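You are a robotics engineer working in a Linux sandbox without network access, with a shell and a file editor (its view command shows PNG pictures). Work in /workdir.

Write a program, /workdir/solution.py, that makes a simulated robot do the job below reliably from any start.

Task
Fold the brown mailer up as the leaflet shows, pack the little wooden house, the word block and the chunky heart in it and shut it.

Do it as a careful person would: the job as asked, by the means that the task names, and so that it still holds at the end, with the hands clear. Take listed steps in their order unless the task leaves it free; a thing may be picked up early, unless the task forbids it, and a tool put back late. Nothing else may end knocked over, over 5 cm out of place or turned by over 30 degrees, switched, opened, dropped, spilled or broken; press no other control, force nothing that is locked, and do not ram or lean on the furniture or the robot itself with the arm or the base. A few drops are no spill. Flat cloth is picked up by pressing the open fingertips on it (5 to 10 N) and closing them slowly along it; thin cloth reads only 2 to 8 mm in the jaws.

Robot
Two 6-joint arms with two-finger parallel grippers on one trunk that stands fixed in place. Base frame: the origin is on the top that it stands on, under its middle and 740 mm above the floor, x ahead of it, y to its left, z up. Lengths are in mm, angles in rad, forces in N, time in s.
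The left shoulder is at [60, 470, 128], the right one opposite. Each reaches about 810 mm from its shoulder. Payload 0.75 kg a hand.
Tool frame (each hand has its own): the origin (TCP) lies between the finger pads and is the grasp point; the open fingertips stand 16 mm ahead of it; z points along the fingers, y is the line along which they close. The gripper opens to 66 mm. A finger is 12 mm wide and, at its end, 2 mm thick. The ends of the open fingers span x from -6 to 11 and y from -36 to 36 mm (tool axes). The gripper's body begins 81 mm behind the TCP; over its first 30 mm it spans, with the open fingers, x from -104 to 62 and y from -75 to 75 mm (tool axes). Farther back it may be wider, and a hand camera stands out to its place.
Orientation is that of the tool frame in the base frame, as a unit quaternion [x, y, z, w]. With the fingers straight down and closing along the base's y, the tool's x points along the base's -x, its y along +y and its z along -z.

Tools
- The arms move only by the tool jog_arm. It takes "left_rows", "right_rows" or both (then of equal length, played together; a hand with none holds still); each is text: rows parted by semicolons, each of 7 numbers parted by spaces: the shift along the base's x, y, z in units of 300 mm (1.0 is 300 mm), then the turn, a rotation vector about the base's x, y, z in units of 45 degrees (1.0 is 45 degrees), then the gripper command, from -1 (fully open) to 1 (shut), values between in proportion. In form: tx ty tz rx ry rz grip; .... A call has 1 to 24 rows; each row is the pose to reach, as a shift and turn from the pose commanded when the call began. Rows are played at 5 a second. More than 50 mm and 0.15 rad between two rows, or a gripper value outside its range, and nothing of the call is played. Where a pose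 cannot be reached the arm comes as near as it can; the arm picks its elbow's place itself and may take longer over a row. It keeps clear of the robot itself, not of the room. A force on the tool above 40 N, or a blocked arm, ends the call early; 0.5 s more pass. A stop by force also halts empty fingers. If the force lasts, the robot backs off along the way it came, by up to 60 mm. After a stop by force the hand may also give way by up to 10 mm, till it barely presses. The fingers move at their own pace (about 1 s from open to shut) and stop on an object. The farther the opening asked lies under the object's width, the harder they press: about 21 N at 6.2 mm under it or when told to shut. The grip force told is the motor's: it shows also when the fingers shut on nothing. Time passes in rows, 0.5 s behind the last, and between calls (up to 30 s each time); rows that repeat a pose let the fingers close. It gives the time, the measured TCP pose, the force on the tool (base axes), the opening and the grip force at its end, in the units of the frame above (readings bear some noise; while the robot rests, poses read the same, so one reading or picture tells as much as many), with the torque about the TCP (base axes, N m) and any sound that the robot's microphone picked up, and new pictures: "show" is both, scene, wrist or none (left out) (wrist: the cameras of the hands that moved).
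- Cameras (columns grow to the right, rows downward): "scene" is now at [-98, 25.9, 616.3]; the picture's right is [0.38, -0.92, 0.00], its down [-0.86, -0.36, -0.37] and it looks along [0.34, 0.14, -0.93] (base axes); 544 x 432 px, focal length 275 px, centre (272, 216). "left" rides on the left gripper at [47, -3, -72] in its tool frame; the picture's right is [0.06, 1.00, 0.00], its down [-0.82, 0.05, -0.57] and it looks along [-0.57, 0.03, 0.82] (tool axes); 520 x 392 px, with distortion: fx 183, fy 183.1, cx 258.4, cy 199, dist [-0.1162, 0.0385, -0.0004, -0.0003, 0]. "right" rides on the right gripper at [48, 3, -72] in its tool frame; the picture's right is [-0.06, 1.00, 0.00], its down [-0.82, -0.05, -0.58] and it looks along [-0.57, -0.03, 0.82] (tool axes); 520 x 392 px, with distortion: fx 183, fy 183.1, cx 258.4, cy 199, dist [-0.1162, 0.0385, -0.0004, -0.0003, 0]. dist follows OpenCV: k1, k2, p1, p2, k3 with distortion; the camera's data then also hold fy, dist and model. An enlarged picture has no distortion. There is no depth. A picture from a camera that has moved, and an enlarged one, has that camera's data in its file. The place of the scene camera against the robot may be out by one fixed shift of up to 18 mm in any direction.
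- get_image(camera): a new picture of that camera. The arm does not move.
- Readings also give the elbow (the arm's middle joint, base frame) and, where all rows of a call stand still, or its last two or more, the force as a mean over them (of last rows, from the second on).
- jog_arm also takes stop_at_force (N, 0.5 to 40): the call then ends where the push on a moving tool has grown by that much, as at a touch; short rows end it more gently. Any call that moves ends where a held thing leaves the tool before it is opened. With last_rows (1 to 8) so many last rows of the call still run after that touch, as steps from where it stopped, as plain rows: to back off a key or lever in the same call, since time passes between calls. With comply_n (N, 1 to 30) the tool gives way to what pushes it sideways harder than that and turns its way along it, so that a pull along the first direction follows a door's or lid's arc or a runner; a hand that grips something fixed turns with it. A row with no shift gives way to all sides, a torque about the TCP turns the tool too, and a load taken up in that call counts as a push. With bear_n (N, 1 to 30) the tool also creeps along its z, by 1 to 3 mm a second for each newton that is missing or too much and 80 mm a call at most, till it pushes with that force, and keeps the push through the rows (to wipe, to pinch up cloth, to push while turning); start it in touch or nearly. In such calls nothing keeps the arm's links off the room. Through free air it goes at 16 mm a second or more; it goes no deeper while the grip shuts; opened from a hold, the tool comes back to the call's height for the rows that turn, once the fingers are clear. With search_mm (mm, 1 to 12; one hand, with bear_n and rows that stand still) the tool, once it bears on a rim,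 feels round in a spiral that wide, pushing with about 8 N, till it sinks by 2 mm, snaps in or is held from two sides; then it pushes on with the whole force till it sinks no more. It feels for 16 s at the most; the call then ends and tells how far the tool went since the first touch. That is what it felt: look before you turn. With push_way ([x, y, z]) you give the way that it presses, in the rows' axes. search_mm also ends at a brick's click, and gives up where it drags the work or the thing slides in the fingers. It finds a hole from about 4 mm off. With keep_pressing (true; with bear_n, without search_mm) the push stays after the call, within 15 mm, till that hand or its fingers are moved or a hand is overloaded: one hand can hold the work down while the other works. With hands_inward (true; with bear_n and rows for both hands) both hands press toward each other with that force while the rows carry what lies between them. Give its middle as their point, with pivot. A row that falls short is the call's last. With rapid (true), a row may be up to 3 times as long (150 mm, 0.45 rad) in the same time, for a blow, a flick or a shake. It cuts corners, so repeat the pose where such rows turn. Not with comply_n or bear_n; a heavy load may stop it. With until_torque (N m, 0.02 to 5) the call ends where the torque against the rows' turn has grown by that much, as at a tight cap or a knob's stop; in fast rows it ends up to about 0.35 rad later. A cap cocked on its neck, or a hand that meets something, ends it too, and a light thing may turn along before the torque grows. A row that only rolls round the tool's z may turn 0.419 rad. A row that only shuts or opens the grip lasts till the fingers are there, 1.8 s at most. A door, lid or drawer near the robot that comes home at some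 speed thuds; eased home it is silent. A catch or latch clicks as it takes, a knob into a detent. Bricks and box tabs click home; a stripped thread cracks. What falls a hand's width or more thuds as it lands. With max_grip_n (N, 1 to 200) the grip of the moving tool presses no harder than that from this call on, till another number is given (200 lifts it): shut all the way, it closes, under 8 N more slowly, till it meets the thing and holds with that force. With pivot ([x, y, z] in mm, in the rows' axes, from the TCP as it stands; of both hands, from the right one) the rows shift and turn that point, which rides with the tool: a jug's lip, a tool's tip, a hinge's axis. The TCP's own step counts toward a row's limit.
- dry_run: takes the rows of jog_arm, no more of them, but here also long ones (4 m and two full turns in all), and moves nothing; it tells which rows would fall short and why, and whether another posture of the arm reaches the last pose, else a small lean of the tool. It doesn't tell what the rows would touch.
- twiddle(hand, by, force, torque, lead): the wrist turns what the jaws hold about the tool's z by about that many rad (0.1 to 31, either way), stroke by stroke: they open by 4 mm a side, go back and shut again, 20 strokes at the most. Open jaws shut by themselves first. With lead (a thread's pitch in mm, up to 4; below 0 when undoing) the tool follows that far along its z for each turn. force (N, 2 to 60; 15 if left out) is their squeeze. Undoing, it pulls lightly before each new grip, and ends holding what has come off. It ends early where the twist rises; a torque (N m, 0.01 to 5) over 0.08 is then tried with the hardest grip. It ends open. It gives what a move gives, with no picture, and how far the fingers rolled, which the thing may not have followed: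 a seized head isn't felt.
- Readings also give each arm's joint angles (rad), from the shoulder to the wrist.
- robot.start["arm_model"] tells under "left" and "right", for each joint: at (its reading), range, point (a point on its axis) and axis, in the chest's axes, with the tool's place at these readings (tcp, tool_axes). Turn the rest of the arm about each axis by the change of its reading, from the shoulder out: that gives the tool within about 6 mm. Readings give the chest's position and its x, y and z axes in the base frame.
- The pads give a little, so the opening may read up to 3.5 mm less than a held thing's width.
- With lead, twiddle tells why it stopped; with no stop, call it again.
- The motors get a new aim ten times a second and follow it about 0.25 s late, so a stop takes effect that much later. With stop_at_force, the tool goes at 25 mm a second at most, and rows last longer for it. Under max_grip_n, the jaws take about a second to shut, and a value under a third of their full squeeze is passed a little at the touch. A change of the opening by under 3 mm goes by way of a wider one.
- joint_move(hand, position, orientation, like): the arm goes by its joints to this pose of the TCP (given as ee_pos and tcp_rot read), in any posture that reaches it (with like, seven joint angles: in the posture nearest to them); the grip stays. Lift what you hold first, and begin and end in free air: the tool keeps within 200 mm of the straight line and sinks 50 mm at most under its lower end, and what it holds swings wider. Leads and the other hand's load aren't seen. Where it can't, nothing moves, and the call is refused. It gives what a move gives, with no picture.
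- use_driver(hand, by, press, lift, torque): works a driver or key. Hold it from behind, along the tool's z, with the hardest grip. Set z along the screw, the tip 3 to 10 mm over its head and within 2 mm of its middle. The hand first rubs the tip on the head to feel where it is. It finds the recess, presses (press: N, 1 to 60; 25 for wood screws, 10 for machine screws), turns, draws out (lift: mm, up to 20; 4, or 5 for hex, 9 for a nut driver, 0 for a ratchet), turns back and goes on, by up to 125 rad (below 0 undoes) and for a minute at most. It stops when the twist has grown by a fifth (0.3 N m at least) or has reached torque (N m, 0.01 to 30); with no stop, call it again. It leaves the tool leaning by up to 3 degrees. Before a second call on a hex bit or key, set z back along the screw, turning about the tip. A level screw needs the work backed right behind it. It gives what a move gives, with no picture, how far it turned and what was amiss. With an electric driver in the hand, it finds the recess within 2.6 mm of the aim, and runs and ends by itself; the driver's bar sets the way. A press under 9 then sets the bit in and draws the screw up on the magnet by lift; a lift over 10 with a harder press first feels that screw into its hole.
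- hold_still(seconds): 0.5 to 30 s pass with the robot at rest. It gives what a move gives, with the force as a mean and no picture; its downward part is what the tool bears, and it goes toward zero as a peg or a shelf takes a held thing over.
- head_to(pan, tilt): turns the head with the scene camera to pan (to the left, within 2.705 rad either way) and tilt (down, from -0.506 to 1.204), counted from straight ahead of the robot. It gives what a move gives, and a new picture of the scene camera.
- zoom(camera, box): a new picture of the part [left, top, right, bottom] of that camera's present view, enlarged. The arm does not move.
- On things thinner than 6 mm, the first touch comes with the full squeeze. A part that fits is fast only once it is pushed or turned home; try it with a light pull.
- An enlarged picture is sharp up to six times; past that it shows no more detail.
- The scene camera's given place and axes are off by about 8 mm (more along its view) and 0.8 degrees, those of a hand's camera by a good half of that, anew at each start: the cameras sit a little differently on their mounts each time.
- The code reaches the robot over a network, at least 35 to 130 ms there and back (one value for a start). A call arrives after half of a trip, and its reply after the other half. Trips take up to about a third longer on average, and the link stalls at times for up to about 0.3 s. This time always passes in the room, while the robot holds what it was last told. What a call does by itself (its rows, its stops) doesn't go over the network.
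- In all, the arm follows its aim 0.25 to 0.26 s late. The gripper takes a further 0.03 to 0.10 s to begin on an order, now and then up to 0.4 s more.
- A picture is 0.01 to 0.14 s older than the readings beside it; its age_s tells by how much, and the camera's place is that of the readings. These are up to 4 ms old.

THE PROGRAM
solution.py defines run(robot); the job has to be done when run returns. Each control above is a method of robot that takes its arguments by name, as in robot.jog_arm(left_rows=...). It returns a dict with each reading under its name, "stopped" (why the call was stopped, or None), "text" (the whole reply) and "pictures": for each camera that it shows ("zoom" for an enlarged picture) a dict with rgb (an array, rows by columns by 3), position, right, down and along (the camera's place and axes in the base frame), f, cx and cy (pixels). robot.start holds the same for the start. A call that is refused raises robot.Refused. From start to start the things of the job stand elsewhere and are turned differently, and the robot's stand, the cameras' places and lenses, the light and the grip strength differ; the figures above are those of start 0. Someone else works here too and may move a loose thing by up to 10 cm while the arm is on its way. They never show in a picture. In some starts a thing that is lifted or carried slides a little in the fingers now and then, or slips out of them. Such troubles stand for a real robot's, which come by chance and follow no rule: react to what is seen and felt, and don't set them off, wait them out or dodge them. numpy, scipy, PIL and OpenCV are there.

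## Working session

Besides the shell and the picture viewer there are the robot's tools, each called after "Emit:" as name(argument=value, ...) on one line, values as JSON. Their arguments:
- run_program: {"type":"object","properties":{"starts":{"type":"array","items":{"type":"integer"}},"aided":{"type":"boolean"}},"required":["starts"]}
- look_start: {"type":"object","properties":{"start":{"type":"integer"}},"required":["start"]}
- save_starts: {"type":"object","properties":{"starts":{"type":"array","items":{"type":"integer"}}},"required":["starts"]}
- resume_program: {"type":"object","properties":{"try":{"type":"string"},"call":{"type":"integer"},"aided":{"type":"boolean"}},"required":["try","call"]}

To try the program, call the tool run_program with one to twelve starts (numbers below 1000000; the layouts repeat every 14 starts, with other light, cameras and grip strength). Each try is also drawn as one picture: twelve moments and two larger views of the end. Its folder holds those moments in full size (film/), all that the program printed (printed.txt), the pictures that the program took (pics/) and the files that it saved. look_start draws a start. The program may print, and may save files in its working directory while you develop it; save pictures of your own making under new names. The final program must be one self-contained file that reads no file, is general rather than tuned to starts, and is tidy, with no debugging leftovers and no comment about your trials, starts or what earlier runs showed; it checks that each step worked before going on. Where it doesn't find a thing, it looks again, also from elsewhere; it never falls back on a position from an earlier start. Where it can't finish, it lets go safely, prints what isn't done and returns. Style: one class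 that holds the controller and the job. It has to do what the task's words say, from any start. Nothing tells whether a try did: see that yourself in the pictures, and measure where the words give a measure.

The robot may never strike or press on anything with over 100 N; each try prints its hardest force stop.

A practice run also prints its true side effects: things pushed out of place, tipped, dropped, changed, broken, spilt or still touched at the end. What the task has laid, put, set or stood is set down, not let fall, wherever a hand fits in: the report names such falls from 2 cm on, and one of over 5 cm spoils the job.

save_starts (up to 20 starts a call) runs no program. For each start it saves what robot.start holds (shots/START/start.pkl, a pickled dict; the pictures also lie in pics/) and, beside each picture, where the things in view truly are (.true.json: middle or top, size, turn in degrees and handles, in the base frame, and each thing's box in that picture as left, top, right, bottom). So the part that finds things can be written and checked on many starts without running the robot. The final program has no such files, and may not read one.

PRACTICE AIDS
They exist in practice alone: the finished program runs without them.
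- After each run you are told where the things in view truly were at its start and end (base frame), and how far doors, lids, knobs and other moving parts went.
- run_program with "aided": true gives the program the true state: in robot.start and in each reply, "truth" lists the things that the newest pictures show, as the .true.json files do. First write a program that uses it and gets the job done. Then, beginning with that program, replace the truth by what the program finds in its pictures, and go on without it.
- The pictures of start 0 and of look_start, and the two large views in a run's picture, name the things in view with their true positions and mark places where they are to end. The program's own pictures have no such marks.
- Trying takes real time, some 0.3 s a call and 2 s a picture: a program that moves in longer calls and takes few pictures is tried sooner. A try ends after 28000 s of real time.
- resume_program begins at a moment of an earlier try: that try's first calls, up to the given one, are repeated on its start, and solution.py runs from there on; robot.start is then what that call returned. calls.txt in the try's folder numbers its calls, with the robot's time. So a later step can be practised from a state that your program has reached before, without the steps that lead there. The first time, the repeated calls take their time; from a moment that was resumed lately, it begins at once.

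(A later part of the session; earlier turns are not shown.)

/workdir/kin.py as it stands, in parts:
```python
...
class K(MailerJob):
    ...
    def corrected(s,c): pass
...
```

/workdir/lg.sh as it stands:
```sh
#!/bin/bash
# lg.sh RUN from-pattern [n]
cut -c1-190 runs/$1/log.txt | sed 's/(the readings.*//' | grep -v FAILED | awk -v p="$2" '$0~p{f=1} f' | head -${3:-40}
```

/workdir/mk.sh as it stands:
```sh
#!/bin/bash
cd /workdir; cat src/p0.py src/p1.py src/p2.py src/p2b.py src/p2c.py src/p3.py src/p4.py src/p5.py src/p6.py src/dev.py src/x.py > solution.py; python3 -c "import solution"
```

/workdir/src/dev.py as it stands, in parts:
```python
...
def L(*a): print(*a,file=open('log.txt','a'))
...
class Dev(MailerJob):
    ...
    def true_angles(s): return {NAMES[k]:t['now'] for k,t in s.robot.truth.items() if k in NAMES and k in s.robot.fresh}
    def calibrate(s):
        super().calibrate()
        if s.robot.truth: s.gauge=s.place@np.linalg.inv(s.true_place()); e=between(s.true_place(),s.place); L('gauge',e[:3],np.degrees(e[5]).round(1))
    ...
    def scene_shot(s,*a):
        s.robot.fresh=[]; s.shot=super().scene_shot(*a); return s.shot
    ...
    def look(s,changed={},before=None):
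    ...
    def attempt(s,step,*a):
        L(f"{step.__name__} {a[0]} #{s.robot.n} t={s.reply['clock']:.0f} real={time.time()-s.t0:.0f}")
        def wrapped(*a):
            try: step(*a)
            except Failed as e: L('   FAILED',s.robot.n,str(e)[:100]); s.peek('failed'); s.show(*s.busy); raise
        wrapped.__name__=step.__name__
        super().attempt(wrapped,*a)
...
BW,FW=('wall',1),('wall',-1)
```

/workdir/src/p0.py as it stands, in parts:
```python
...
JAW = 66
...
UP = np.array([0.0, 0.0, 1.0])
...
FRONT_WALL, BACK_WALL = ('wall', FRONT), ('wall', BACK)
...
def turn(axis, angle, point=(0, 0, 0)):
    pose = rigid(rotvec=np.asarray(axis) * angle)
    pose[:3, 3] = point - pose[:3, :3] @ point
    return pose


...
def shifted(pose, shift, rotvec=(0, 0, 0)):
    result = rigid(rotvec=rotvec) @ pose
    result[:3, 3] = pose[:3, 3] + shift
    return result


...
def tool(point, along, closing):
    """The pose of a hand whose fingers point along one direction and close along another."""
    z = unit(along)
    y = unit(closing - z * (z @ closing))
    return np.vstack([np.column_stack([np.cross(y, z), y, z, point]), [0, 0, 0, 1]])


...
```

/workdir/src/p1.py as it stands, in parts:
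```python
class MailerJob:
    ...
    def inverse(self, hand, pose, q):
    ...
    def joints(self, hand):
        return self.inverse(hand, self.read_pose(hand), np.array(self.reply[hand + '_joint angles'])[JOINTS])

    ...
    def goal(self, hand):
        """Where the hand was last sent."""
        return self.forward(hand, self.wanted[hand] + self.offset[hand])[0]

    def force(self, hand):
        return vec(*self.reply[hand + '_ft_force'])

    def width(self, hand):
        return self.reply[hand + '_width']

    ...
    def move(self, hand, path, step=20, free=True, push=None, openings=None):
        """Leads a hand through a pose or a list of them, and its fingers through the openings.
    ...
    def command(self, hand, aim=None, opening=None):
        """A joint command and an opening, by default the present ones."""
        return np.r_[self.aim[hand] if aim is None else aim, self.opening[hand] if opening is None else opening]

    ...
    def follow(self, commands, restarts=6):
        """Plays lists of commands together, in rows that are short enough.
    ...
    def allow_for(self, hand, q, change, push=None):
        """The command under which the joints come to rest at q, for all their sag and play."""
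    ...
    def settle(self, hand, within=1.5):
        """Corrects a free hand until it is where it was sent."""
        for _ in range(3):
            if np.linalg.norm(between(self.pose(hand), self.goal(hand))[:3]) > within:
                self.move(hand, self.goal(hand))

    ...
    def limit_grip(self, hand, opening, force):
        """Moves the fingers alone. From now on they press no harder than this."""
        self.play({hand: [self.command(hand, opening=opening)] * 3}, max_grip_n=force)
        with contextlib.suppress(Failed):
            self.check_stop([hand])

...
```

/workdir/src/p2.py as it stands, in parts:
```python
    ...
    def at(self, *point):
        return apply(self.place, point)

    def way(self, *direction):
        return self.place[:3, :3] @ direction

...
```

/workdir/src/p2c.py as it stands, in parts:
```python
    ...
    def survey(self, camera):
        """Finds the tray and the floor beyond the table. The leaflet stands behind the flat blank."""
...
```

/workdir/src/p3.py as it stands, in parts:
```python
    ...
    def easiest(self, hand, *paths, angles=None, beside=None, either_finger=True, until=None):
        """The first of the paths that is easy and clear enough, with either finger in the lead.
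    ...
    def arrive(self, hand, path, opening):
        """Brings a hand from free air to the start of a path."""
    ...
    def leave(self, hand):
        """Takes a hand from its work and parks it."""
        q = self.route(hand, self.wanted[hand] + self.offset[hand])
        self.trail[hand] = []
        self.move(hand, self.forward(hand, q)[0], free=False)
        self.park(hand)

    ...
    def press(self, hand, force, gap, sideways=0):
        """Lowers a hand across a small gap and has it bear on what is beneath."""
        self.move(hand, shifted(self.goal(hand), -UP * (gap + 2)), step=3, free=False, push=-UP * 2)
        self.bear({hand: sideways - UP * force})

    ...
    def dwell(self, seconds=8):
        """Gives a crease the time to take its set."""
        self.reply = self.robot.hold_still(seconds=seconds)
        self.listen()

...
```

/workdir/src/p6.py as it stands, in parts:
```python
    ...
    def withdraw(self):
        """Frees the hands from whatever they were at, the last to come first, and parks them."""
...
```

Emit:
run_program(starts=[52,66,80,94], aided=true)

```text
start 52: the program ran to its end; ended at 275 s after 168 calls; force stops 0; side effects: none; picture: runs/067_start52/film.png
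truly, at the start (base frame, mm): brown mailer middle [109.0, 121.0, 2.0], turned -86.0 degrees; little wooden house middle [258.0, -273.0, 13.0], turned 176.0 degrees; brown mailer inside top [113.0, 122.0, 3.0], turned -86.0 degrees; word block middle [178.0, -276.0, 13.0], turned 87.0 degrees; chunky heart middle [338.0, -269.0, 13.0], turned 100.0 degrees; brown mailer right lid wing middle [276.0, 32.0, 2.0], turned to 0.0 degrees (shut 90.0, open 0.0); brown mailer right back ear middle [196.0, 16.0, 2.0], turned to 0.0 degrees (shut 90.0, open 0.0); brown mailer lid middle [269.0, 132.0, 2.0], turned to -0.0 degrees (shut 90.0, open 0.0); brown mailer tuck flap middle [345.0, 137.0, 2.0], turned to -0.0 degrees (shut 90.0, open 0.0); mailer leaflet middle [497.0, 102.0, 133.0], turned -86.0 degrees; brown mailer back wall middle [190.0, 127.0, 2.0], turned to -0.0 degrees (shut 90.0, open 0.0); brown mailer right outer wall middle [117.0, 2.0, 2.0], turned to -0.0 degrees (shut 90.0, open 0.0); brown mailer right wall top middle [119.0, -30.0, 2.0], turned to 0.0 degrees (shut 90.0, open 0.0); brown mailer right inner wall middle [121.0, -61.0, 2.0], turned to 0.0 degrees (shut 90.0, open 0.0); brown mailer left lid wing middle [263.0, 232.0, 2.0], turned to 0.0 degrees (shut 90.0, open 0.0); brown mailer left back ear middle [182.0, 237.0, 2.0], turned to 0.0 degrees (shut 90.0, open 0.0)
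truly, at the end (base frame, mm): brown mailer middle [75.0, 140.0, 2.0], turned -90.0 degrees; little wooden house middle [258.0, -273.0, 13.0], turned 176.0 degrees; brown mailer inside top [79.0, 140.0, 3.0], turned -90.0 degrees; word block middle [178.0, -276.0, 13.0], turned 87.0 degrees; chunky heart middle [338.0, -269.0, 13.0], turned 100.0 degrees; order tray middle [258.0, -273.0, 8.0], turned 92.0 degrees; brown mailer left lid wing middle [235.0, 242.0, 2.0], turned to 0.1 degrees (shut 90.0, open 0.0); brown mailer left back ear middle [154.0, 251.0, 2.0], turned to 0.3 degrees (shut 90.0, open 0.0); brown mailer left inner wall middle [74.0, 323.0, 2.0], turned to -0.0 degrees (shut 90.0, open 0.0); brown mailer left wall top middle [74.0, 292.0, 2.0], turned to -0.1 degrees (shut 90.0, open 0.0); brown mailer left outer wall middle [74.0, 260.0, 2.0], turned to 0.1 degrees (shut 90.0, open 0.0); brown mailer lid middle [235.0, 142.0, 2.0], turned to -0.0 degrees (shut 90.0, open 0.0); brown mailer tuck flap middle [311.0, 142.0, 2.0], turned to 0.0 degrees (shut 90.0, open 0.0); brown mailer back wall middle [156.0, 141.0, 2.0], turned to 0.0 degrees (shut 90.0, open 0.0); brown mailer left front ear middle [-5.0, 250.0, 7.0], turned to 0.1 degrees (shut 90.0, open 0.0); mailer leaflet middle [497.0, 102.0, 133.0], turned -86.0 degrees
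truly, parts that move: brown mailer right lid wing turns from 90 (shut) to 0 (open) degrees: 0 at the start, 0 to 0 on the way, 0 at the end; brown mailer right back ear turns from 90 (shut) to 0 (open) degrees: 0 at the start, 0 to 0 on the way, 0 at the end; brown mailer lid turns from 90 (shut) to 0 (open) degrees: -0 at the start, -0 to -0 on the way, -0 at the end; brown mailer tuck flap turns from 90 (shut) to 0 (open) degrees: -0 at the start, -0 to -0 on the way, 0 at the end; brown mailer back wall turns from 90 (shut) to 0 (open) degrees: -0 at the start, -0.2 to -0 on the way, 0 at the end; brown mailer right outer wall turns from 90 (shut) to 0 (open) degrees: -0 at the start, -0 to 0.2 on the way, 0 at the end; brown mailer right wall top turns from 90 (shut) to 0 (open) degrees: 0 at the start, 0 to 0 on the way, -0 at the end; brown mailer right inner wall turns from 90 (shut) to 0 (open) degrees: 0 at the start, 0 to 0 on the way, 0 at the end

start 66: the program ran to its end; ended at 201 s after 124 calls; force stops 0; side effects: none; picture: runs/067_start66/film.png
truly, at the start (base frame, mm): brown mailer middle [109.0, 121.0, 2.0], turned -86.0 degrees; little wooden house middle [258.0, -273.0, 13.0], turned 176.0 degrees; brown mailer inside top [113.0, 122.0, 3.0], turned -86.0 degrees; word block middle [178.0, -276.0, 13.0], turned 87.0 degrees; chunky heart middle [338.0, -269.0, 13.0], turned 100.0 degrees; brown mailer right lid wing middle [276.0, 32.0, 2.0], turned to 0.0 degrees (shut 90.0, open 0.0); brown mailer right back ear middle [196.0, 16.0, 2.0], turned to 0.0 degrees (shut 90.0, open 0.0); brown mailer lid middle [269.0, 132.0, 2.0], turned to -0.0 degrees (shut 90.0, open 0.0); brown mailer tuck flap middle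 [345.0, 137.0, 2.0], turned to -0.0 degrees (shut 90.0, open 0.0); mailer leaflet middle [497.0, 102.0, 133.0], turned -86.0 degrees; brown mailer back wall middle [190.0, 127.0, 2.0], turned to -0.0 degrees (shut 90.0, open 0.0); brown mailer right outer wall middle [117.0, 2.0, 2.0], turned to -0.0 degrees (shut 90.0, open 0.0); brown mailer right wall top middle [119.0, -30.0, 2.0], turned to 0.0 degrees (shut 90.0, open 0.0); brown mailer right inner wall middle [121.0, -61.0, 2.0], turned to 0.0 degrees (shut 90.0, open 0.0); brown mailer left lid wing middle [263.0, 232.0, 2.0], turned to 0.0 degrees (shut 90.0, open 0.0); brown mailer left back ear middle [182.0, 237.0, 2.0], turned to 0.0 degrees (shut 90.0, open 0.0)
truly, at the end (base frame, mm): brown mailer middle [95.0, 132.0, 2.0], turned -89.0 degrees; little wooden house middle [258.0, -273.0, 13.0], turned 176.0 degrees; brown mailer inside top [99.0, 132.0, 3.0], turned -89.0 degrees; word block middle [178.0, -276.0, 13.0], turned 87.0 degrees; chunky heart middle [338.0, -269.0, 13.0], turned 100.0 degrees; order tray middle [258.0, -273.0, 8.0], turned 92.0 degrees; brown mailer left lid wing middle [254.0, 235.0, 2.0], turned to 0.1 degrees (shut 90.0, open 0.0); brown mailer left back ear middle [172.0, 244.0, 2.0], turned to 0.1 degrees (shut 90.0, open 0.0); brown mailer left inner wall middle [91.0, 314.0, 2.0], turned to -0.0 degrees (shut 90.0, open 0.0); brown mailer left wall top middle [92.0, 283.0, 2.0], turned to -0.0 degrees (shut 90.0, open 0.0); brown mailer left outer wall middle [92.0, 251.0, 2.0], turned to 0.0 degrees (shut 90.0, open 0.0); brown mailer lid middle [255.0, 135.0, 2.0], turned to -0.0 degrees (shut 90.0, open 0.0); brown mailer tuck flap middle [331.0, 136.0, 2.0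], turned to 0.0 degrees (shut 90.0, open 0.0); brown mailer back wall middle [176.0, 133.0, 2.0], turned to -0.0 degrees (shut 90.0, open 0.0); brown mailer left front ear middle [13.0, 240.0, 7.0], turned to 0.0 degrees (shut 90.0, open 0.0); mailer leaflet middle [497.0, 102.0, 133.0], turned -86.0 degrees
truly, parts that move: brown mailer right lid wing turns from 90 (shut) to 0 (open) degrees: 0 at the start, 0 to 0 on the way, 0 at the end; brown mailer right back ear turns from 90 (shut) to 0 (open) degrees: 0 at the start, 0 to 0.1 on the way, 0.1 at the end; brown mailer lid turns from 90 (shut) to 0 (open) degrees: -0 at the start, -0 to -0 on the way, -0 at the end; brown mailer tuck flap turns from 90 (shut) to 0 (open) degrees: -0 at the start, -0 to -0 on the way, 0 at the end; brown mailer back wall turns from 90 (shut) to 0 (open) degrees: -0 at the start, -0.1 to -0 on the way, -0 at the end; brown mailer right outer wall turns from 90 (shut) to 0 (open) degrees: -0 at the start, -0 to 0.2 on the way, 0.1 at the end; brown mailer right wall top turns from 90 (shut) to 0 (open) degrees: 0 at the start, 0 to 0 on the way, -0 at the end; brown mailer right inner wall turns from 90 (shut) to 0 (open) degrees: 0 at the start, 0 to 0 on the way, 0 at the end

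start 80: the program ran to its end; ended at 280 s after 173 calls; force stops 0; side effects: none; picture: runs/067_start80/film.png
truly, at the start (base frame, mm): brown mailer middle [109.0, 121.0, 2.0], turned -86.0 degrees; little wooden house middle [258.0, -273.0, 13.0], turned 176.0 degrees; brown mailer inside top [113.0, 122.0, 3.0], turned -86.0 degrees; word block middle [178.0, -276.0, 13.0], turned 87.0 degrees; chunky heart middle [338.0, -269.0, 13.0], turned 100.0 degrees; brown mailer right lid wing middle [276.0, 32.0, 2.0], turned to 0.0 degrees (shut 90.0, open 0.0); brown mailer right back ear middle [196.0, 16.0, 2.0], turned to 0.0 degrees (shut 90.0, open 0.0); brown mailer lid middle [269.0, 132.0, 2.0], turned to -0.0 degrees (shut 90.0, open 0.0); brown mailer tuck flap middle [345.0, 137.0, 2.0], turned to -0.0 degrees (shut 90.0, open 0.0); mailer leaflet middle [497.0, 102.0, 133.0], turned -86.0 degrees; brown mailer back wall middle [190.0, 127.0, 2.0], turned to -0.0 degrees (shut 90.0, open 0.0); brown mailer right outer wall middle [117.0, 2.0, 2.0], turned to -0.0 degrees (shut 90.0, open 0.0); brown mailer right wall top middle [119.0, -30.0, 2.0], turned to 0.0 degrees (shut 90.0, open 0.0); order tray middle [258.0, -273.0, 8.0], turned 92.0 degrees; brown mailer right inner wall middle [121.0, -61.0, 2.0], turned to 0.0 degrees (shut 90.0, open 0.0); brown mailer left lid wing middle [263.0, 232.0, 2.0], turned to 0.0 degrees (shut 90.0, open 0.0)
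truly, at the end (base frame, mm): brown mailer middle [80.0, 144.0, 2.0], turned -90.0 degrees; little wooden house middle [258.0, -273.0, 13.0], turned 176.0 degrees; brown mailer inside top [84.0, 144.0, 3.0], turned -90.0 degrees; word block middle [178.0, -276.0, 13.0], turned 87.0 degrees; chunky heart middle [338.0, -269.0, 13.0], turned 100.0 degrees; order tray middle [258.0, -273.0, 8.0], turned 92.0 degrees; brown mailer left lid wing middle [241.0, 244.0, 2.0], turned to 0.0 degrees (shut 90.0, open 0.0); brown mailer left back ear middle [160.0, 254.0, 2.0], turned to 0.1 degrees (shut 90.0, open 0.0); brown mailer left inner wall middle [80.0, 326.0, 2.0], turned to -0.0 degrees (shut 90.0, open 0.0); brown mailer left wall top middle [80.0, 295.0, 2.0], turned to -0.0 degrees (shut 90.0, open 0.0); brown mailer left outer wall middle [80.0, 263.0, 2.0], turned to 0.0 degrees (shut 90.0, open 0.0); brown mailer lid middle [241.0, 144.0, 2.0], turned to 0.0 degrees (shut 90.0, open 0.0); brown mailer tuck flap middle [316.0, 143.0, 2.0], turned to 0.0 degrees (shut 90.0, open 0.0); brown mailer back wall middle [161.0, 144.0, 2.0], turned to 0.0 degrees (shut 90.0, open 0.0); brown mailer left front ear middle [1.0, 254.0, 7.0], turned to 0.1 degrees (shut 90.0, open 0.0); mailer leaflet middle [497.0, 102.0, 133.0], turned -86.0 degrees
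truly, parts that move: brown mailer right lid wing turns from 90 (shut) to 0 (open) degrees: 0 at the start, 0 to 0 on the way, 0 at the end; brown mailer right back ear turns from 90 (shut) to 0 (open) degrees: 0 at the start, 0 to 0 on the way, 0 at the end; brown mailer lid turns from 90 (shut) to 0 (open) degrees: -0 at the start, -0 to -0 on the way, 0 at the end; brown mailer tuck flap turns from 90 (shut) to 0 (open) degrees: -0 at the start, -0 to -0 on the way, 0 at the end; brown mailer back wall turns from 90 (shut) to 0 (open) degrees: -0 at the start, -0.1 to -0 on the way, 0 at the end; brown mailer right outer wall turns from 90 (shut) to 0 (open) degrees: -0 at the start, -0 to 0.2 on the way, 0.2 at the end; brown mailer right wall top turns from 90 (shut) to 0 (open) degrees: 0 at the start, 0 to 0 on the way, 0 at the end; brown mailer right inner wall turns from 90 (shut) to 0 (open) degrees: 0 at the start, 0 to 0 on the way, 0 at the end

start 94: the program ran to its end; ended at 343 s after 227 calls; force stops 0; side effects: none; picture: runs/067_start94/film.png
truly, at the start (base frame, mm): brown mailer middle [109.0, 121.0, 2.0], turned -86.0 degrees; little wooden house middle [258.0, -273.0, 13.0], turned 176.0 degrees; brown mailer inside top [113.0, 122.0, 3.0], turned -86.0 degrees; word block middle [178.0, -276.0, 13.0], turned 87.0 degrees; chunky heart middle [338.0, -269.0, 13.0], turned 100.0 degrees; mailer leaflet middle [497.0, 102.0, 133.0], turned -86.0 degrees; brown mailer right lid wing middle [276.0, 32.0, 2.0], turned to 0.0 degrees (shut 90.0, open 0.0); brown mailer tuck flap middle [345.0, 137.0, 2.0], turned to -0.0 degrees (shut 90.0, open 0.0); brown mailer lid middle [269.0, 132.0, 2.0], turned to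 -0.0 degrees (shut 90.0, open 0.0); brown mailer right back ear middle [196.0, 16.0, 2.0], turned to 0.0 degrees (shut 90.0, open 0.0); brown mailer back wall middle [190.0, 127.0, 2.0], turned to -0.0 degrees (shut 90.0, open 0.0); brown mailer left lid wing middle [263.0, 232.0, 2.0], turned to 0.0 degrees (shut 90.0, open 0.0); order tray middle [258.0, -273.0, 8.0], turned 92.0 degrees; brown mailer right outer wall middle [117.0, 2.0, 2.0], turned to -0.0 degrees (shut 90.0, open 0.0); brown mailer right wall top middle [119.0, -30.0, 2.0], turned to 0.0 degrees (shut 90.0, open 0.0); brown mailer right inner wall middle [121.0, -61.0, 2.0], turned to 0.0 degrees (shut 90.0, open 0.0)
truly, at the end (base frame, mm): brown mailer middle [70.0, 140.0, 2.0], turned -89.0 degrees; little wooden house middle [258.0, -273.0, 13.0], turned 176.0 degrees; brown mailer inside top [74.0, 140.0, 3.0], turned -89.0 degrees; word block middle [178.0, -276.0, 13.0], turned 87.0 degrees; chunky heart middle [338.0, -269.0, 13.0], turned 100.0 degrees; order tray middle [258.0, -273.0, 8.0], turned 92.0 degrees; brown mailer left lid wing middle [229.0, 243.0, 2.0], turned to 0.1 degrees (shut 90.0, open 0.0); brown mailer left back ear middle [148.0, 252.0, 2.0], turned to 0.0 degrees (shut 90.0, open 0.0); brown mailer left inner wall middle [66.0, 323.0, 2.0], turned to -0.0 degrees (shut 90.0, open 0.0); brown mailer left wall top middle [67.0, 291.0, 2.0], turned to -0.0 degrees (shut 90.0, open 0.0); brown mailer tuck flap middle [306.0, 145.0, 2.0], turned to 0.0 degrees (shut 90.0, open 0.0); brown mailer lid middle [231.0, 143.0, 2.0], turned to 0.0 degrees (shut 90.0, open 0.0); brown mailer left outer wall middle [68.0, 259.0, 2.0], turned to 0.0 degrees (shut 90.0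, open 0.0); brown mailer back wall middle [151.0, 142.0, 2.0], turned to -0.0 degrees (shut 90.0, open 0.0); mailer leaflet middle [497.0, 102.0, 133.0], turned -86.0 degrees; brown mailer left front ear middle [-12.0, 249.0, 2.0], turned to 0.1 degrees (shut 90.0, open 0.0)
truly, parts that move: brown mailer right lid wing turns from 90 (shut) to 0 (open) degrees: 0 at the start, 0 to 0 on the way, 0 at the end; brown mailer tuck flap turns from 90 (shut) to 0 (open) degrees: -0 at the start, -0 to -0 on the way, 0 at the end; brown mailer lid turns from 90 (shut) to 0 (open) degrees: -0 at the start, -0 to -0 on the way, 0 at the end; brown mailer right back ear turns from 90 (shut) to 0 (open) degrees: 0 at the start, 0 to 0.2 on the way, 0.2 at the end; brown mailer back wall turns from 90 (shut) to 0 (open) degrees: -0 at the start, -0 to -0 on the way, -0 at the end; brown mailer left lid wing turns from 90 (shut) to 0 (open) degrees: 0 at the start, 0 to 0.1 on the way, 0.1 at the end; brown mailer right outer wall turns from 90 (shut) to 0 (open) degrees: -0 at the start, -0 to 0.3 on the way, 0 at the end; brown mailer right wall top turns from 90 (shut) to 0 (open) degrees: 0 at the start, 0 to 0 on the way, -0 at the end
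```

```bash
cd /workdir; for k in 52 66 80 94; do ./lg.sh 067_start$k "variant" 50 | grep -v -E "tight|^crease"; done
```

```text
variant (11, 22, 1)
    shut w 62.8 g 8.6 F [ 5.1 -1.1 19.2] FW 0.2
    lift w 39.4 g 0.0 F [-3.4  3.1 19.3] FW 0.9
    held w 0.1 g 4.9 F [1.4 1.6 7.1] FW 0.9
  #76 SEEN 0.94 1s [100. 124.] -86 FW=1 | ERR [-1. -0.] -0 
   rest None False
variant (14, 22, 1)
    shut w 62.0 g 12.3 F [ 3.5  1.1 20.1] FW 1.1
    lift w 40.3 g 0.1 F [-0.2  2.9 20.7] FW 0.5
    held w 0.0 g 25.9 F [ 1.1  2.2 10. ] FW 0.5
  #98 SEEN 0.93 1s [ 91. 128.] -87 FW=2 | ERR [-0. -0.] 0 
   rest None False
variant (13, 22, 2)
    shut w 61.8 g 12.0 F [ 6.8  1.4 19.9] FW 0.6
    lift w 45.6 g 0.0 F [ 3.4 -1.2  5.3] FW 1.0
    lift w 0.2 g 21.4 F [ 1.6 -0.8  3.7] FW 0.2
    held w 0.2 g 22.7 F [ 0.9 -1.4 24.8] FW 0.2
  #125 SEEN 0.93 1s [ 82. 135.] -89 FW=1 | ERR [-0.  0.] 0 
   rest None False
variant (11, 22, 1)
    shut w 62.1 g 8.4 F [ 5.7 -0.4 21.2] FW 0.6
    lift w 43.4 g 0.1 F [ 1.6  0.6 19.9] FW 1.5
    held w 0.0 g 0.0 F [1.3 2.  9.3] FW 1.5
  #148 SEEN 0.95 1s [ 73. 139.] -89 FW=3 | ERR [-0. -0.] -0 
   rest None False
variant (14, 22, 1)
    shut w 61.0 g 12.6 F [ 3.5  0.7 23.7] FW 1.5
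    lift w 59.6 g 13.3 F [-0.  -5.6 29.7] FW 30.2
    held w 59.4 g 13.0 F [ 2.8 -5.8 28.8] FW 29.4
  #168 SEEN 0.91 1s [ 77. 139.] -89 FW=13 | ERR [-0. -0.] 0 
   rest None True
end #168 t=275 real=198
variant (14, 22, 1)
    shut w 62.8 g 11.7 F [ 6.5 -0.7 18.9] FW 0.3
    lift w 35.3 g 0.0 F [-3.   2.2  5.7] FW 0.9
    held w 0.0 g 9.0 F [2.  0.6 9. ] FW 0.9
  #76 SEEN 0.95 1s [100. 124.] -86 FW=0 | ERR [-0.  0.] 0 
   rest None False
variant (13, 22, 2)
    shut w 62.9 g 11.9 F [ 5.5 -0.6 21. ] FW 1.2
    lift w 48.8 g 0.0 F [ 5.  -0.3  3.7] FW 0.1
    lift w 0.2 g 20.5 F [-0.2 -1.7  3.5] FW 0.1
    held w 0.2 g 21.1 F [ 2.2 -4.3 24.2] FW 0.1
  #102 SEEN 0.90 1s [ 93. 130.] -88 FW=-0 | ERR [0. 0.] 0 
   rest None False
variant (11, 22, 1)
    shut w 62.4 g 9.5 F [ 6.2  0.5 20.2] FW 0.1
    lift w 60.8 g 9.9 F [-1.4 -7.6 26.8] FW 29.4
    held w 60.7 g 9.2 F [ 2.8 -5.4 24.9] FW 28.6
  #124 SEEN 0.94 1s [ 97. 130.] -89 FW=12 e+f=9 | ERR [-0. -0.] 0 
   rest None True
end #124 t=201 real=148
variant (13, 22, 2)
    shut w 63.3 g 11.3 F [ 6.8 -0.7 19.3] FW 0.0
    lift w 35.3 g 0.1 F [2.6 0.7 3. ] FW 0.4
    lift w 0.0 g 24.9 F [-2.7 -3.3  5.9] FW 0.1
    held w 0.0 g 25.3 F [ 5.2 -3.7 22.5] FW 0.1
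  #79 SEEN 0.91 1s [105. 130.] -87 FW=1 e+f=4 | ERR [-1.  0.] -0 
   rest None False
variant (11, 22, 1)
    shut w 62.3 g 9.3 F [ 3.6  1.2 16.9] FW 0.2
    lift w 44.8 g 0.2 F [-1.2 -0.1 20. ] FW 0.1
    held w 0.0 g 0.0 F [1.4 0.4 5.1] FW 0.1
  #102 SEEN 0.91 1s [ 96. 134.] -88 FW=1 e+f=10 | ERR [-1. -0.] 0 
   rest None False
variant (14, 22, 1)
    shut w 62.9 g 12.3 F [ 6.   1.8 20.1] FW 0.0
    lift w 31.8 g 0.2 F [ 1.5  5.8 16.5] FW 0.2
    held w 0.1 g 24.6 F [2.1 0.5 8.6] FW 0.2
  #125 SEEN 0.94 1s [ 85. 138.] -88 FW=2 | ERR [-0. -0.] -0 
   rest None False
variant (13, 22, 2)
    shut w 63.8 g 11.9 F [ 5.1 -1.4 22.4] FW 0.6
    lift w 38.5 g 0.0 F [3.8 1.  6.2] FW 0.3
    lift w 0.2 g 16.8 F [ 0.3 -2.4  3.4] FW 0.1
    held w 0.2 g 16.3 F [ 0.4 -4.5 25.5] FW 0.1
  #150 SEEN 0.93 1s [ 80. 142.] -89 FW=3 | ERR [-0.  0.] -0 
   rest None False
variant (11, 22, 1)
    shut w 62.4 g 8.8 F [ 2.2  2.1 23.4] FW 0.4
    lift w 60.7 g 8.6 F [-1.1 -7.2 29.4] FW 29.6
    held w 60.7 g 9.3 F [ 2.6 -6.3 26.2] FW 28.6
  #173 SEEN 0.94 1s [ 82. 143.] -90 FW=-0 e+b=3 e-f=8 o+=3 | ERR [-1. -0.] -0 e-f=8
   rest None True
end #173 t=280 real=203
variant (11, 22, 1)
    shut w 60.8 g 9.6 F [ 3.9  1.9 17.9] FW 0.2
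    lift w 35.6 g 0.1 F [-0.6  3.5 20.6] FW 0.1
    held w 0.0 g 16.6 F [ 2.6  4.8 14.8] FW 0.2
  #127 SEEN 0.94 1s [100. 124.] -87 FW=0 | ERR [-0. -0.] 0 
   rest None False
variant (14, 22, 1)
    shut w 61.9 g 12.1 F [ 3.3 -1.2 23. ] FW 0.5
    lift w 28.5 g 0.1 F [ 2.3  5.5 16.7] FW 0.2
    held w 0.0 g 0.9 F [ 2.2 -0.3 16.4] FW 0.2
  #150 SEEN 0.91 1s [ 88. 128.] -87 FW=1 | ERR [-1. -0.] 0 
   rest None False
variant (13, 22, 2)
    shut w 61.5 g 11.7 F [ 3.3  0.7 23.7] FW 0.3
    lift w 22.8 g 0.0 F [0.6 0.2 1.9] FW 0.1
    lift w 0.0 g 17.1 F [ 2.3 -5.4  9.9] FW 0.0
    held w 0.0 g 17.2 F [-0.5 -2.2 27.2] FW 0.1
  #179 SEEN 0.92 1s [ 91. 131.] -88 FW=1 | ERR [-1.  0.] 0 
   rest None False
variant (11, 22, 1)
    shut w 62.5 g 9.7 F [ 3.6  0.2 20.2] FW 0.5
    lift w 36.2 g 0.0 F [ 1.6  3.1 15.6] FW 0.1
    held w 0.0 g 16.6 F [2.3 1.2 6.5] FW 0.1
  #201 SEEN 0.93 1s [ 82. 135.] -88 FW=2 | ERR [-0. -0.] 0 
   rest None False
variant (14, 22, 1)
    shut w 62.0 g 12.6 F [ 2.3  0.5 20.6] FW 0.4
    lift w 34.0 g 0.0 F [ 0.5  6.4 17.9] FW 0.2
    held w 0.0 g 13.0 F [ 3.4  1.  11.2] FW 0.2
  #227 SEEN 0.93 1s [ 72. 139.] -89 FW=2 | ERR [-0. -0.] -0 
   rest None False
end #227 t=343 real=236
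```

```bash
cd /workdir
cat > src/x.py <<'E'

def trial(j,squeeze,force,mode):
    hand='left'; along=-35
    grasp = tool(j.at(along, JAW / 2 - 113.2, 2), -UP, j.way(0, 1, 0))
    poses = [turn(j.way(-1, 0, 0), math.radians(a), j.at(along, -52, 2)) @ grasp for a in np.linspace(-2, 26, 15)]
    path = j.easiest(hand, [shifted(poses[0], UP * 8), *poses])
    j.arrive(hand, path, JAW); j.settle(hand,1); j.press(hand, force, 8)
    I=np.linalg.inv(j.place)
    def note(tag):
        P=I@j.pose(hand); w=j.width(hand); d=P[:3,1]*np.sign(P[1,1])
        j.scene_shot(j.at(0,25,50),195)
        L(f"  {tag:>5} tilt {np.degrees(math.asin(-d[2])):.1f} w {w} g {j.reply[hand+'_grip_force']} in {(P[:3,3]+d*w/2)} F {I[:3,:3]@j.force(hand)} FW {j.true_angles().get(FW)}")
    try:
        j.limit_grip(hand,0,squeeze); j.dwell(1); note('shut')
        shift=j.goal(hand)[:3,3]-path[1][:3,3]
        for part in (path[2:7],path[7:]):
            if mode=='frozen':
                aims=[]
                for pose in part:
                    q=j.inverse(hand,shifted(pose,shift),j.wanted[hand]+j.offset[hand])-j.offset[hand]
                    aims.append(j.command(hand,j.allow_for(hand,q,0,-UP*force)))
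                j.follow({hand:aims})
            else:
                pose=j.pose(hand); d=pose[:3,1]*np.sign(pose[:3,1]@j.way(0,1,0))
                pivot=pose[:3,2]*16+d*(j.width(hand)/2-1)
                rows=';'.join('0 0 0 '+' '.join(f'{v:.5f}' for v in j.way(-1,0,0)*2*(i+1)/45)+' 1' for i in range(len(part)))
                j.reply=j.robot.jog_arm(left_rows=rows,pivot=pivot.tolist(),bear_n=mode,push_way=[0,0,-1],keep_pressing=True)
            note('lift')
            if j.width(hand)<50: break
        else: j.dwell(5); j.creased=j.width(hand)>50; note('end')
        if mode!='frozen': j.aim[hand]=j.wanted[hand]=j.joints(hand)
        j.move(hand, shifted(j.goal(hand), UP * 14), free=False)
    finally: j.limit_grip(hand, JAW, 200)
    j.move(hand, shifted(j.goal(hand), UP * 20), free=False); j.leave(hand)
def experiment(j):
    j.verbose=0
    j.calibrate(); j.survey(j.corrected(('scene', j.view, j.view)))
    k=int(re.search(r'start(\d+)',os.getcwd())[1])//14
    V=((11,20,'frozen'),(11,18,16),(13,24,'frozen'),(12,20,22))
    for i in range(4):
        v=V[(k+i)%4]; j.creased=False
        before=(j.place,dict(j.angles)); L('variant',v)
        try: trial(j,*v)
        except (Failed,j.robot.Refused) as e: L('failed',e); j.withdraw()
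        j.look({FRONT_WALL:20},before)
        if j.creased:
            j.attempt(j.hold_down,'left',-35,-95); j.dwell(10); j.leave('left'); j.look({FRONT_WALL:20},before)
E
./mk.sh
```

```text
(no output)
```

Emit:
run_program(starts=[52,66,80,94], aided=true)

```text
start 52: the program ran to its end; ended at 117 s after 76 calls; force stops 0; side effects: none; picture: runs/068_start52/film.png
truly, at the start (base frame, mm): brown mailer middle [109.0, 121.0, 2.0], turned -86.0 degrees; little wooden house middle [258.0, -273.0, 13.0], turned 176.0 degrees; brown mailer inside top [113.0, 122.0, 3.0], turned -86.0 degrees; word block middle [178.0, -276.0, 13.0], turned 87.0 degrees; chunky heart middle [338.0, -269.0, 13.0], turned 100.0 degrees; brown mailer right lid wing middle [276.0, 32.0, 2.0], turned to 0.0 degrees (shut 90.0, open 0.0); brown mailer right back ear middle [196.0, 16.0, 2.0], turned to 0.0 degrees (shut 90.0, open 0.0); brown mailer lid middle [269.0, 132.0, 2.0], turned to -0.0 degrees (shut 90.0, open 0.0); brown mailer tuck flap middle [345.0, 137.0, 2.0], turned to -0.0 degrees (shut 90.0, open 0.0); mailer leaflet middle [497.0, 102.0, 133.0], turned -86.0 degrees; brown mailer back wall middle [190.0, 127.0, 2.0], turned to -0.0 degrees (shut 90.0, open 0.0); brown mailer right outer wall middle [117.0, 2.0, 2.0], turned to -0.0 degrees (shut 90.0, open 0.0); brown mailer right wall top middle [119.0, -30.0, 2.0], turned to 0.0 degrees (shut 90.0, open 0.0); brown mailer right inner wall middle [121.0, -61.0, 2.0], turned to 0.0 degrees (shut 90.0, open 0.0); brown mailer left lid wing middle [263.0, 232.0, 2.0], turned to 0.0 degrees (shut 90.0, open 0.0); brown mailer left back ear middle [182.0, 237.0, 2.0], turned to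 0.0 degrees (shut 90.0, open 0.0)
truly, at the end (base frame, mm): brown mailer middle [96.0, 118.0, 2.0], turned -86.0 degrees; little wooden house middle [258.0, -273.0, 13.0], turned 176.0 degrees; brown mailer inside top [100.0, 119.0, 3.0], turned -86.0 degrees; word block middle [178.0, -276.0, 13.0], turned 87.0 degrees; chunky heart middle [338.0, -269.0, 13.0], turned 100.0 degrees; order tray middle [258.0, -273.0, 8.0], turned 92.0 degrees; brown mailer left lid wing middle [249.0, 230.0, 2.0], turned to 0.0 degrees (shut 90.0, open 0.0); brown mailer left back ear middle [168.0, 234.0, 2.0], turned to 0.0 degrees (shut 90.0, open 0.0); brown mailer left inner wall middle [83.0, 300.0, 2.0], turned to -0.0 degrees (shut 90.0, open 0.0); brown mailer left wall top middle [85.0, 269.0, 2.0], turned to -0.0 degrees (shut 90.0, open 0.0); brown mailer left outer wall middle [88.0, 237.0, 2.0], turned to 0.0 degrees (shut 90.0, open 0.0); brown mailer lid middle [256.0, 130.0, 2.0], turned to 0.0 degrees (shut 90.0, open 0.0); brown mailer tuck flap middle [332.0, 136.0, 2.0], turned to -0.0 degrees (shut 90.0, open 0.0); brown mailer back wall middle [177.0, 124.0, 2.0], turned to -0.0 degrees (shut 90.0, open 0.0); brown mailer left front ear middle [9.0, 222.0, 2.0], turned to 0.1 degrees (shut 90.0, open 0.0); mailer leaflet middle [497.0, 102.0, 133.0], turned -86.0 degrees
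truly, parts that move: brown mailer right lid wing turns from 90 (shut) to 0 (open) degrees: 0 at the start, 0 to 0 on the way, 0 at the end; brown mailer right back ear turns from 90 (shut) to 0 (open) degrees: 0 at the start, 0 to 0 on the way, 0 at the end; brown mailer lid turns from 90 (shut) to 0 (open) degrees: -0 at the start, -0 to -0 on the way, 0 at the end; brown mailer tuck flap turns from 90 (shut) to 0 (open) degrees: -0 at the start, -0 to -0 on the way, -0 at the end; brown mailer back wall turns from 90 (shut) to 0 (open) degrees: -0 at the start, -0 to -0 on the way, -0 at the end; brown mailer right outer wall turns from 90 (shut) to 0 (open) degrees: -0 at the start, -0 to 0.2 on the way, 0.1 at the end; brown mailer right wall top turns from 90 (shut) to 0 (open) degrees: 0 at the start, 0 to 0 on the way, -0 at the end; brown mailer right inner wall turns from 90 (shut) to 0 (open) degrees: 0 at the start, 0 to 0 on the way, 0 at the end

start 66: the program ran to its end; ended at 300 s after 171 calls; force stops 0; side effects: none; picture: runs/068_start66/film.png
truly, at the start (base frame, mm): brown mailer middle [109.0, 121.0, 2.0], turned -86.0 degrees; little wooden house middle [258.0, -273.0, 13.0], turned 176.0 degrees; brown mailer inside top [113.0, 122.0, 3.0], turned -86.0 degrees; word block middle [178.0, -276.0, 13.0], turned 87.0 degrees; chunky heart middle [338.0, -269.0, 13.0], turned 100.0 degrees; brown mailer right lid wing middle [276.0, 32.0, 2.0], turned to 0.0 degrees (shut 90.0, open 0.0); brown mailer right back ear middle [196.0, 16.0, 2.0], turned to 0.0 degrees (shut 90.0, open 0.0); brown mailer lid middle [269.0, 132.0, 2.0], turned to -0.0 degrees (shut 90.0, open 0.0); brown mailer tuck flap middle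 [345.0, 137.0, 2.0], turned to -0.0 degrees (shut 90.0, open 0.0); mailer leaflet middle [497.0, 102.0, 133.0], turned -86.0 degrees; brown mailer back wall middle [190.0, 127.0, 2.0], turned to -0.0 degrees (shut 90.0, open 0.0); brown mailer right outer wall middle [117.0, 2.0, 2.0], turned to -0.0 degrees (shut 90.0, open 0.0); brown mailer right wall top middle [119.0, -30.0, 2.0], turned to 0.0 degrees (shut 90.0, open 0.0); brown mailer right inner wall middle [121.0, -61.0, 2.0], turned to 0.0 degrees (shut 90.0, open 0.0); brown mailer left lid wing middle [263.0, 232.0, 2.0], turned to 0.0 degrees (shut 90.0, open 0.0); brown mailer left back ear middle [182.0, 237.0, 2.0], turned to 0.0 degrees (shut 90.0, open 0.0)
truly, at the end (base frame, mm): brown mailer middle [90.0, 131.0, 2.0], turned -88.0 degrees; little wooden house middle [258.0, -273.0, 13.0], turned 176.0 degrees; brown mailer inside top [94.0, 131.0, 3.0], turned -88.0 degrees; word block middle [178.0, -276.0, 13.0], turned 87.0 degrees; chunky heart middle [338.0, -269.0, 13.0], turned 100.0 degrees; order tray middle [258.0, -273.0, 8.0], turned 92.0 degrees; brown mailer left lid wing middle [246.0, 238.0, 2.0], turned to 0.0 degrees (shut 90.0, open 0.0); brown mailer left back ear middle [165.0, 245.0, 2.0], turned to 0.0 degrees (shut 90.0, open 0.0); brown mailer left inner wall middle [82.0, 314.0, 2.0], turned to -0.0 degrees (shut 90.0, open 0.0); brown mailer left wall top middle [84.0, 282.0, 2.0], turned to -0.0 degrees (shut 90.0, open 0.0); brown mailer left outer wall middle [85.0, 251.0, 2.0], turned to 0.2 degrees (shut 90.0, open 0.0); brown mailer lid middle [250.0, 137.0, 2.0], turned to 0.0 degrees (shut 90.0, open 0.0); brown mailer tuck flap middle [326.0, 140.0, 2.0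], turned to -0.0 degrees (shut 90.0, open 0.0); brown mailer back wall middle [171.0, 134.0, 2.0], turned to -0.0 degrees (shut 90.0, open 0.0); brown mailer left front ear middle [7.0, 238.0, 8.0], turned to 0.1 degrees (shut 90.0, open 0.0); mailer leaflet middle [497.0, 102.0, 133.0], turned -86.0 degrees
truly, parts that move: brown mailer right lid wing turns from 90 (shut) to 0 (open) degrees: 0 at the start, 0 to 0 on the way, 0 at the end; brown mailer right back ear turns from 90 (shut) to 0 (open) degrees: 0 at the start, 0 to 0.2 on the way, 0.2 at the end; brown mailer lid turns from 90 (shut) to 0 (open) degrees: -0 at the start, -0 to 0.2 on the way, 0 at the end; brown mailer tuck flap turns from 90 (shut) to 0 (open) degrees: -0 at the start, -0 to -0 on the way, -0 at the end; brown mailer back wall turns from 90 (shut) to 0 (open) degrees: -0 at the start, -0.2 to -0 on the way, -0 at the end; brown mailer right outer wall turns from 90 (shut) to 0 (open) degrees: -0 at the start, -0 to 0.8 on the way, 0.2 at the end; brown mailer right wall top turns from 90 (shut) to 0 (open) degrees: 0 at the start, -0.1 to 0 on the way, -0.1 at the end; brown mailer right inner wall turns from 90 (shut) to 0 (open) degrees: 0 at the start, 0 to 0 on the way, 0 at the end

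start 80: the program ran to its end; ended at 123 s after 79 calls; force stops 0; side effects: none; picture: runs/068_start80/film.png
truly, at the start (base frame, mm): brown mailer middle [109.0, 121.0, 2.0], turned -86.0 degrees; little wooden house middle [258.0, -273.0, 13.0], turned 176.0 degrees; brown mailer inside top [113.0, 122.0, 3.0], turned -86.0 degrees; word block middle [178.0, -276.0, 13.0], turned 87.0 degrees; chunky heart middle [338.0, -269.0, 13.0], turned 100.0 degrees; brown mailer right lid wing middle [276.0, 32.0, 2.0], turned to 0.0 degrees (shut 90.0, open 0.0); brown mailer right back ear middle [196.0, 16.0, 2.0], turned to 0.0 degrees (shut 90.0, open 0.0); brown mailer lid middle [269.0, 132.0, 2.0], turned to -0.0 degrees (shut 90.0, open 0.0); brown mailer tuck flap middle [345.0, 137.0, 2.0], turned to -0.0 degrees (shut 90.0, open 0.0); mailer leaflet middle [497.0, 102.0, 133.0], turned -86.0 degrees; brown mailer back wall middle [190.0, 127.0, 2.0], turned to -0.0 degrees (shut 90.0, open 0.0); brown mailer right outer wall middle [117.0, 2.0, 2.0], turned to -0.0 degrees (shut 90.0, open 0.0); brown mailer right wall top middle [119.0, -30.0, 2.0], turned to 0.0 degrees (shut 90.0, open 0.0); order tray middle [258.0, -273.0, 8.0], turned 92.0 degrees; brown mailer right inner wall middle [121.0, -61.0, 2.0], turned to 0.0 degrees (shut 90.0, open 0.0); brown mailer left lid wing middle [263.0, 232.0, 2.0], turned to 0.0 degrees (shut 90.0, open 0.0)
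truly, at the end (base frame, mm): brown mailer middle [94.0, 119.0, 2.0], turned -86.0 degrees; little wooden house middle [258.0, -273.0, 13.0], turned 176.0 degrees; brown mailer inside top [98.0, 120.0, 3.0], turned -86.0 degrees; word block middle [178.0, -276.0, 13.0], turned 87.0 degrees; chunky heart middle [338.0, -269.0, 13.0], turned 100.0 degrees; order tray middle [258.0, -273.0, 8.0], turned 92.0 degrees; brown mailer left lid wing middle [247.0, 231.0, 2.0], turned to 0.0 degrees (shut 90.0, open 0.0); brown mailer left back ear middle [165.0, 235.0, 2.0], turned to 0.0 degrees (shut 90.0, open 0.0); brown mailer left inner wall middle [81.0, 301.0, 2.0], turned to -0.0 degrees (shut 90.0, open 0.0); brown mailer left wall top middle [83.0, 270.0, 2.0], turned to -0.0 degrees (shut 90.0, open 0.0); brown mailer left outer wall middle [85.0, 238.0, 2.0], turned to 0.1 degrees (shut 90.0, open 0.0); brown mailer lid middle [254.0, 131.0, 2.0], turned to 0.0 degrees (shut 90.0, open 0.0); brown mailer tuck flap middle [329.0, 136.0, 2.0], turned to 0.0 degrees (shut 90.0, open 0.0); brown mailer back wall middle [175.0, 125.0, 2.0], turned to -0.0 degrees (shut 90.0, open 0.0); brown mailer left front ear middle [7.0, 224.0, 5.0], turned to 0.0 degrees (shut 90.0, open 0.0); mailer leaflet middle [497.0, 102.0, 133.0], turned -86.0 degrees
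truly, parts that move: brown mailer right lid wing turns from 90 (shut) to 0 (open) degrees: 0 at the start, 0 to 0 on the way, 0 at the end; brown mailer right back ear turns from 90 (shut) to 0 (open) degrees: 0 at the start, 0 to 0.1 on the way, 0.1 at the end; brown mailer lid turns from 90 (shut) to 0 (open) degrees: -0 at the start, -0 to -0 on the way, 0 at the end; brown mailer tuck flap turns from 90 (shut) to 0 (open) degrees: -0 at the start, -0 to -0 on the way, 0 at the end; brown mailer back wall turns from 90 (shut) to 0 (open) degrees: -0 at the start, -0.1 to -0 on the way, -0 at the end; brown mailer right outer wall turns from 90 (shut) to 0 (open) degrees: -0 at the start, -0 to 0.1 on the way, -0 at the end; brown mailer right wall top turns from 90 (shut) to 0 (open) degrees: 0 at the start, 0 to 0 on the way, 0 at the end; brown mailer right inner wall turns from 90 (shut) to 0 (open) degrees: 0 at the start, 0 to 0 on the way, 0 at the end

start 94: the program ran to its end; ended at 140 s after 93 calls; force stops 0; side effects: none; picture: runs/068_start94/film.png
truly, at the start (base frame, mm): brown mailer middle [109.0, 121.0, 2.0], turned -86.0 degrees; little wooden house middle [258.0, -273.0, 13.0], turned 176.0 degrees; brown mailer inside top [113.0, 122.0, 3.0], turned -86.0 degrees; word block middle [178.0, -276.0, 13.0], turned 87.0 degrees; chunky heart middle [338.0, -269.0, 13.0], turned 100.0 degrees; mailer leaflet middle [497.0, 102.0, 133.0], turned -86.0 degrees; brown mailer right lid wing middle [276.0, 32.0, 2.0], turned to 0.0 degrees (shut 90.0, open 0.0); brown mailer tuck flap middle [345.0, 137.0, 2.0], turned to -0.0 degrees (shut 90.0, open 0.0); brown mailer lid middle [269.0, 132.0, 2.0], turned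 to -0.0 degrees (shut 90.0, open 0.0); brown mailer right back ear middle [196.0, 16.0, 2.0], turned to 0.0 degrees (shut 90.0, open 0.0); brown mailer back wall middle [190.0, 127.0, 2.0], turned to -0.0 degrees (shut 90.0, open 0.0); brown mailer left lid wing middle [263.0, 232.0, 2.0], turned to 0.0 degrees (shut 90.0, open 0.0); order tray middle [258.0, -273.0, 8.0], turned 92.0 degrees; brown mailer right outer wall middle [117.0, 2.0, 2.0], turned to -0.0 degrees (shut 90.0, open 0.0); brown mailer right wall top middle [119.0, -30.0, 2.0], turned to 0.0 degrees (shut 90.0, open 0.0); brown mailer right inner wall middle [121.0, -61.0, 2.0], turned to 0.0 degrees (shut 90.0, open 0.0)
truly, at the end (base frame, mm): brown mailer middle [86.0, 125.0, 2.0], turned -86.0 degrees; little wooden house middle [258.0, -273.0, 13.0], turned 176.0 degrees; brown mailer inside top [90.0, 126.0, 3.0], turned -86.0 degrees; word block middle [178.0, -276.0, 13.0], turned 87.0 degrees; chunky heart middle [338.0, -269.0, 13.0], turned 100.0 degrees; order tray middle [258.0, -273.0, 8.0], turned 92.0 degrees; brown mailer left lid wing middle [239.0, 237.0, 2.0], turned to 0.3 degrees (shut 90.0, open 0.0); brown mailer left back ear middle [157.0, 241.0, 2.0], turned to 0.0 degrees (shut 90.0, open 0.0); brown mailer left inner wall middle [72.0, 307.0, 2.0], turned to 0.0 degrees (shut 90.0, open 0.0); brown mailer left wall top middle [75.0, 276.0, 2.0], turned to 0.0 degrees (shut 90.0, open 0.0); brown mailer left outer wall middle [77.0, 244.0, 2.0], turned to 0.1 degrees (shut 90.0, open 0.0); brown mailer tuck flap middle [322.0, 143.0, 2.0], turned to -0.0 degrees (shut 90.0, open 0.0); brown mailer lid middle [246.0, 137.0, 2.0], turned to 0.0 degrees (shut 90.0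, open 0.0); brown mailer back wall middle [167.0, 131.0, 2.0], turned to -0.0 degrees (shut 90.0, open 0.0); mailer leaflet middle [497.0, 102.0, 133.0], turned -86.0 degrees; brown mailer left front ear middle [-1.0, 229.0, 4.0], turned to 0.0 degrees (shut 90.0, open 0.0)
truly, parts that move: brown mailer right lid wing turns from 90 (shut) to 0 (open) degrees: 0 at the start, 0 to 0 on the way, 0 at the end; brown mailer tuck flap turns from 90 (shut) to 0 (open) degrees: -0 at the start, -0 to -0 on the way, -0 at the end; brown mailer lid turns from 90 (shut) to 0 (open) degrees: -0 at the start, -0 to -0 on the way, 0 at the end; brown mailer right back ear turns from 90 (shut) to 0 (open) degrees: 0 at the start, 0 to 0 on the way, 0 at the end; brown mailer back wall turns from 90 (shut) to 0 (open) degrees: -0 at the start, -0.2 to -0 on the way, -0 at the end; brown mailer left lid wing turns from 90 (shut) to 0 (open) degrees: 0 at the start, 0 to 0.3 on the way, 0.3 at the end; brown mailer right outer wall turns from 90 (shut) to 0 (open) degrees: -0 at the start, -0 to 0.2 on the way, 0.1 at the end; brown mailer right wall top turns from 90 (shut) to 0 (open) degrees: 0 at the start, 0 to 0 on the way, -0 at the end
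```

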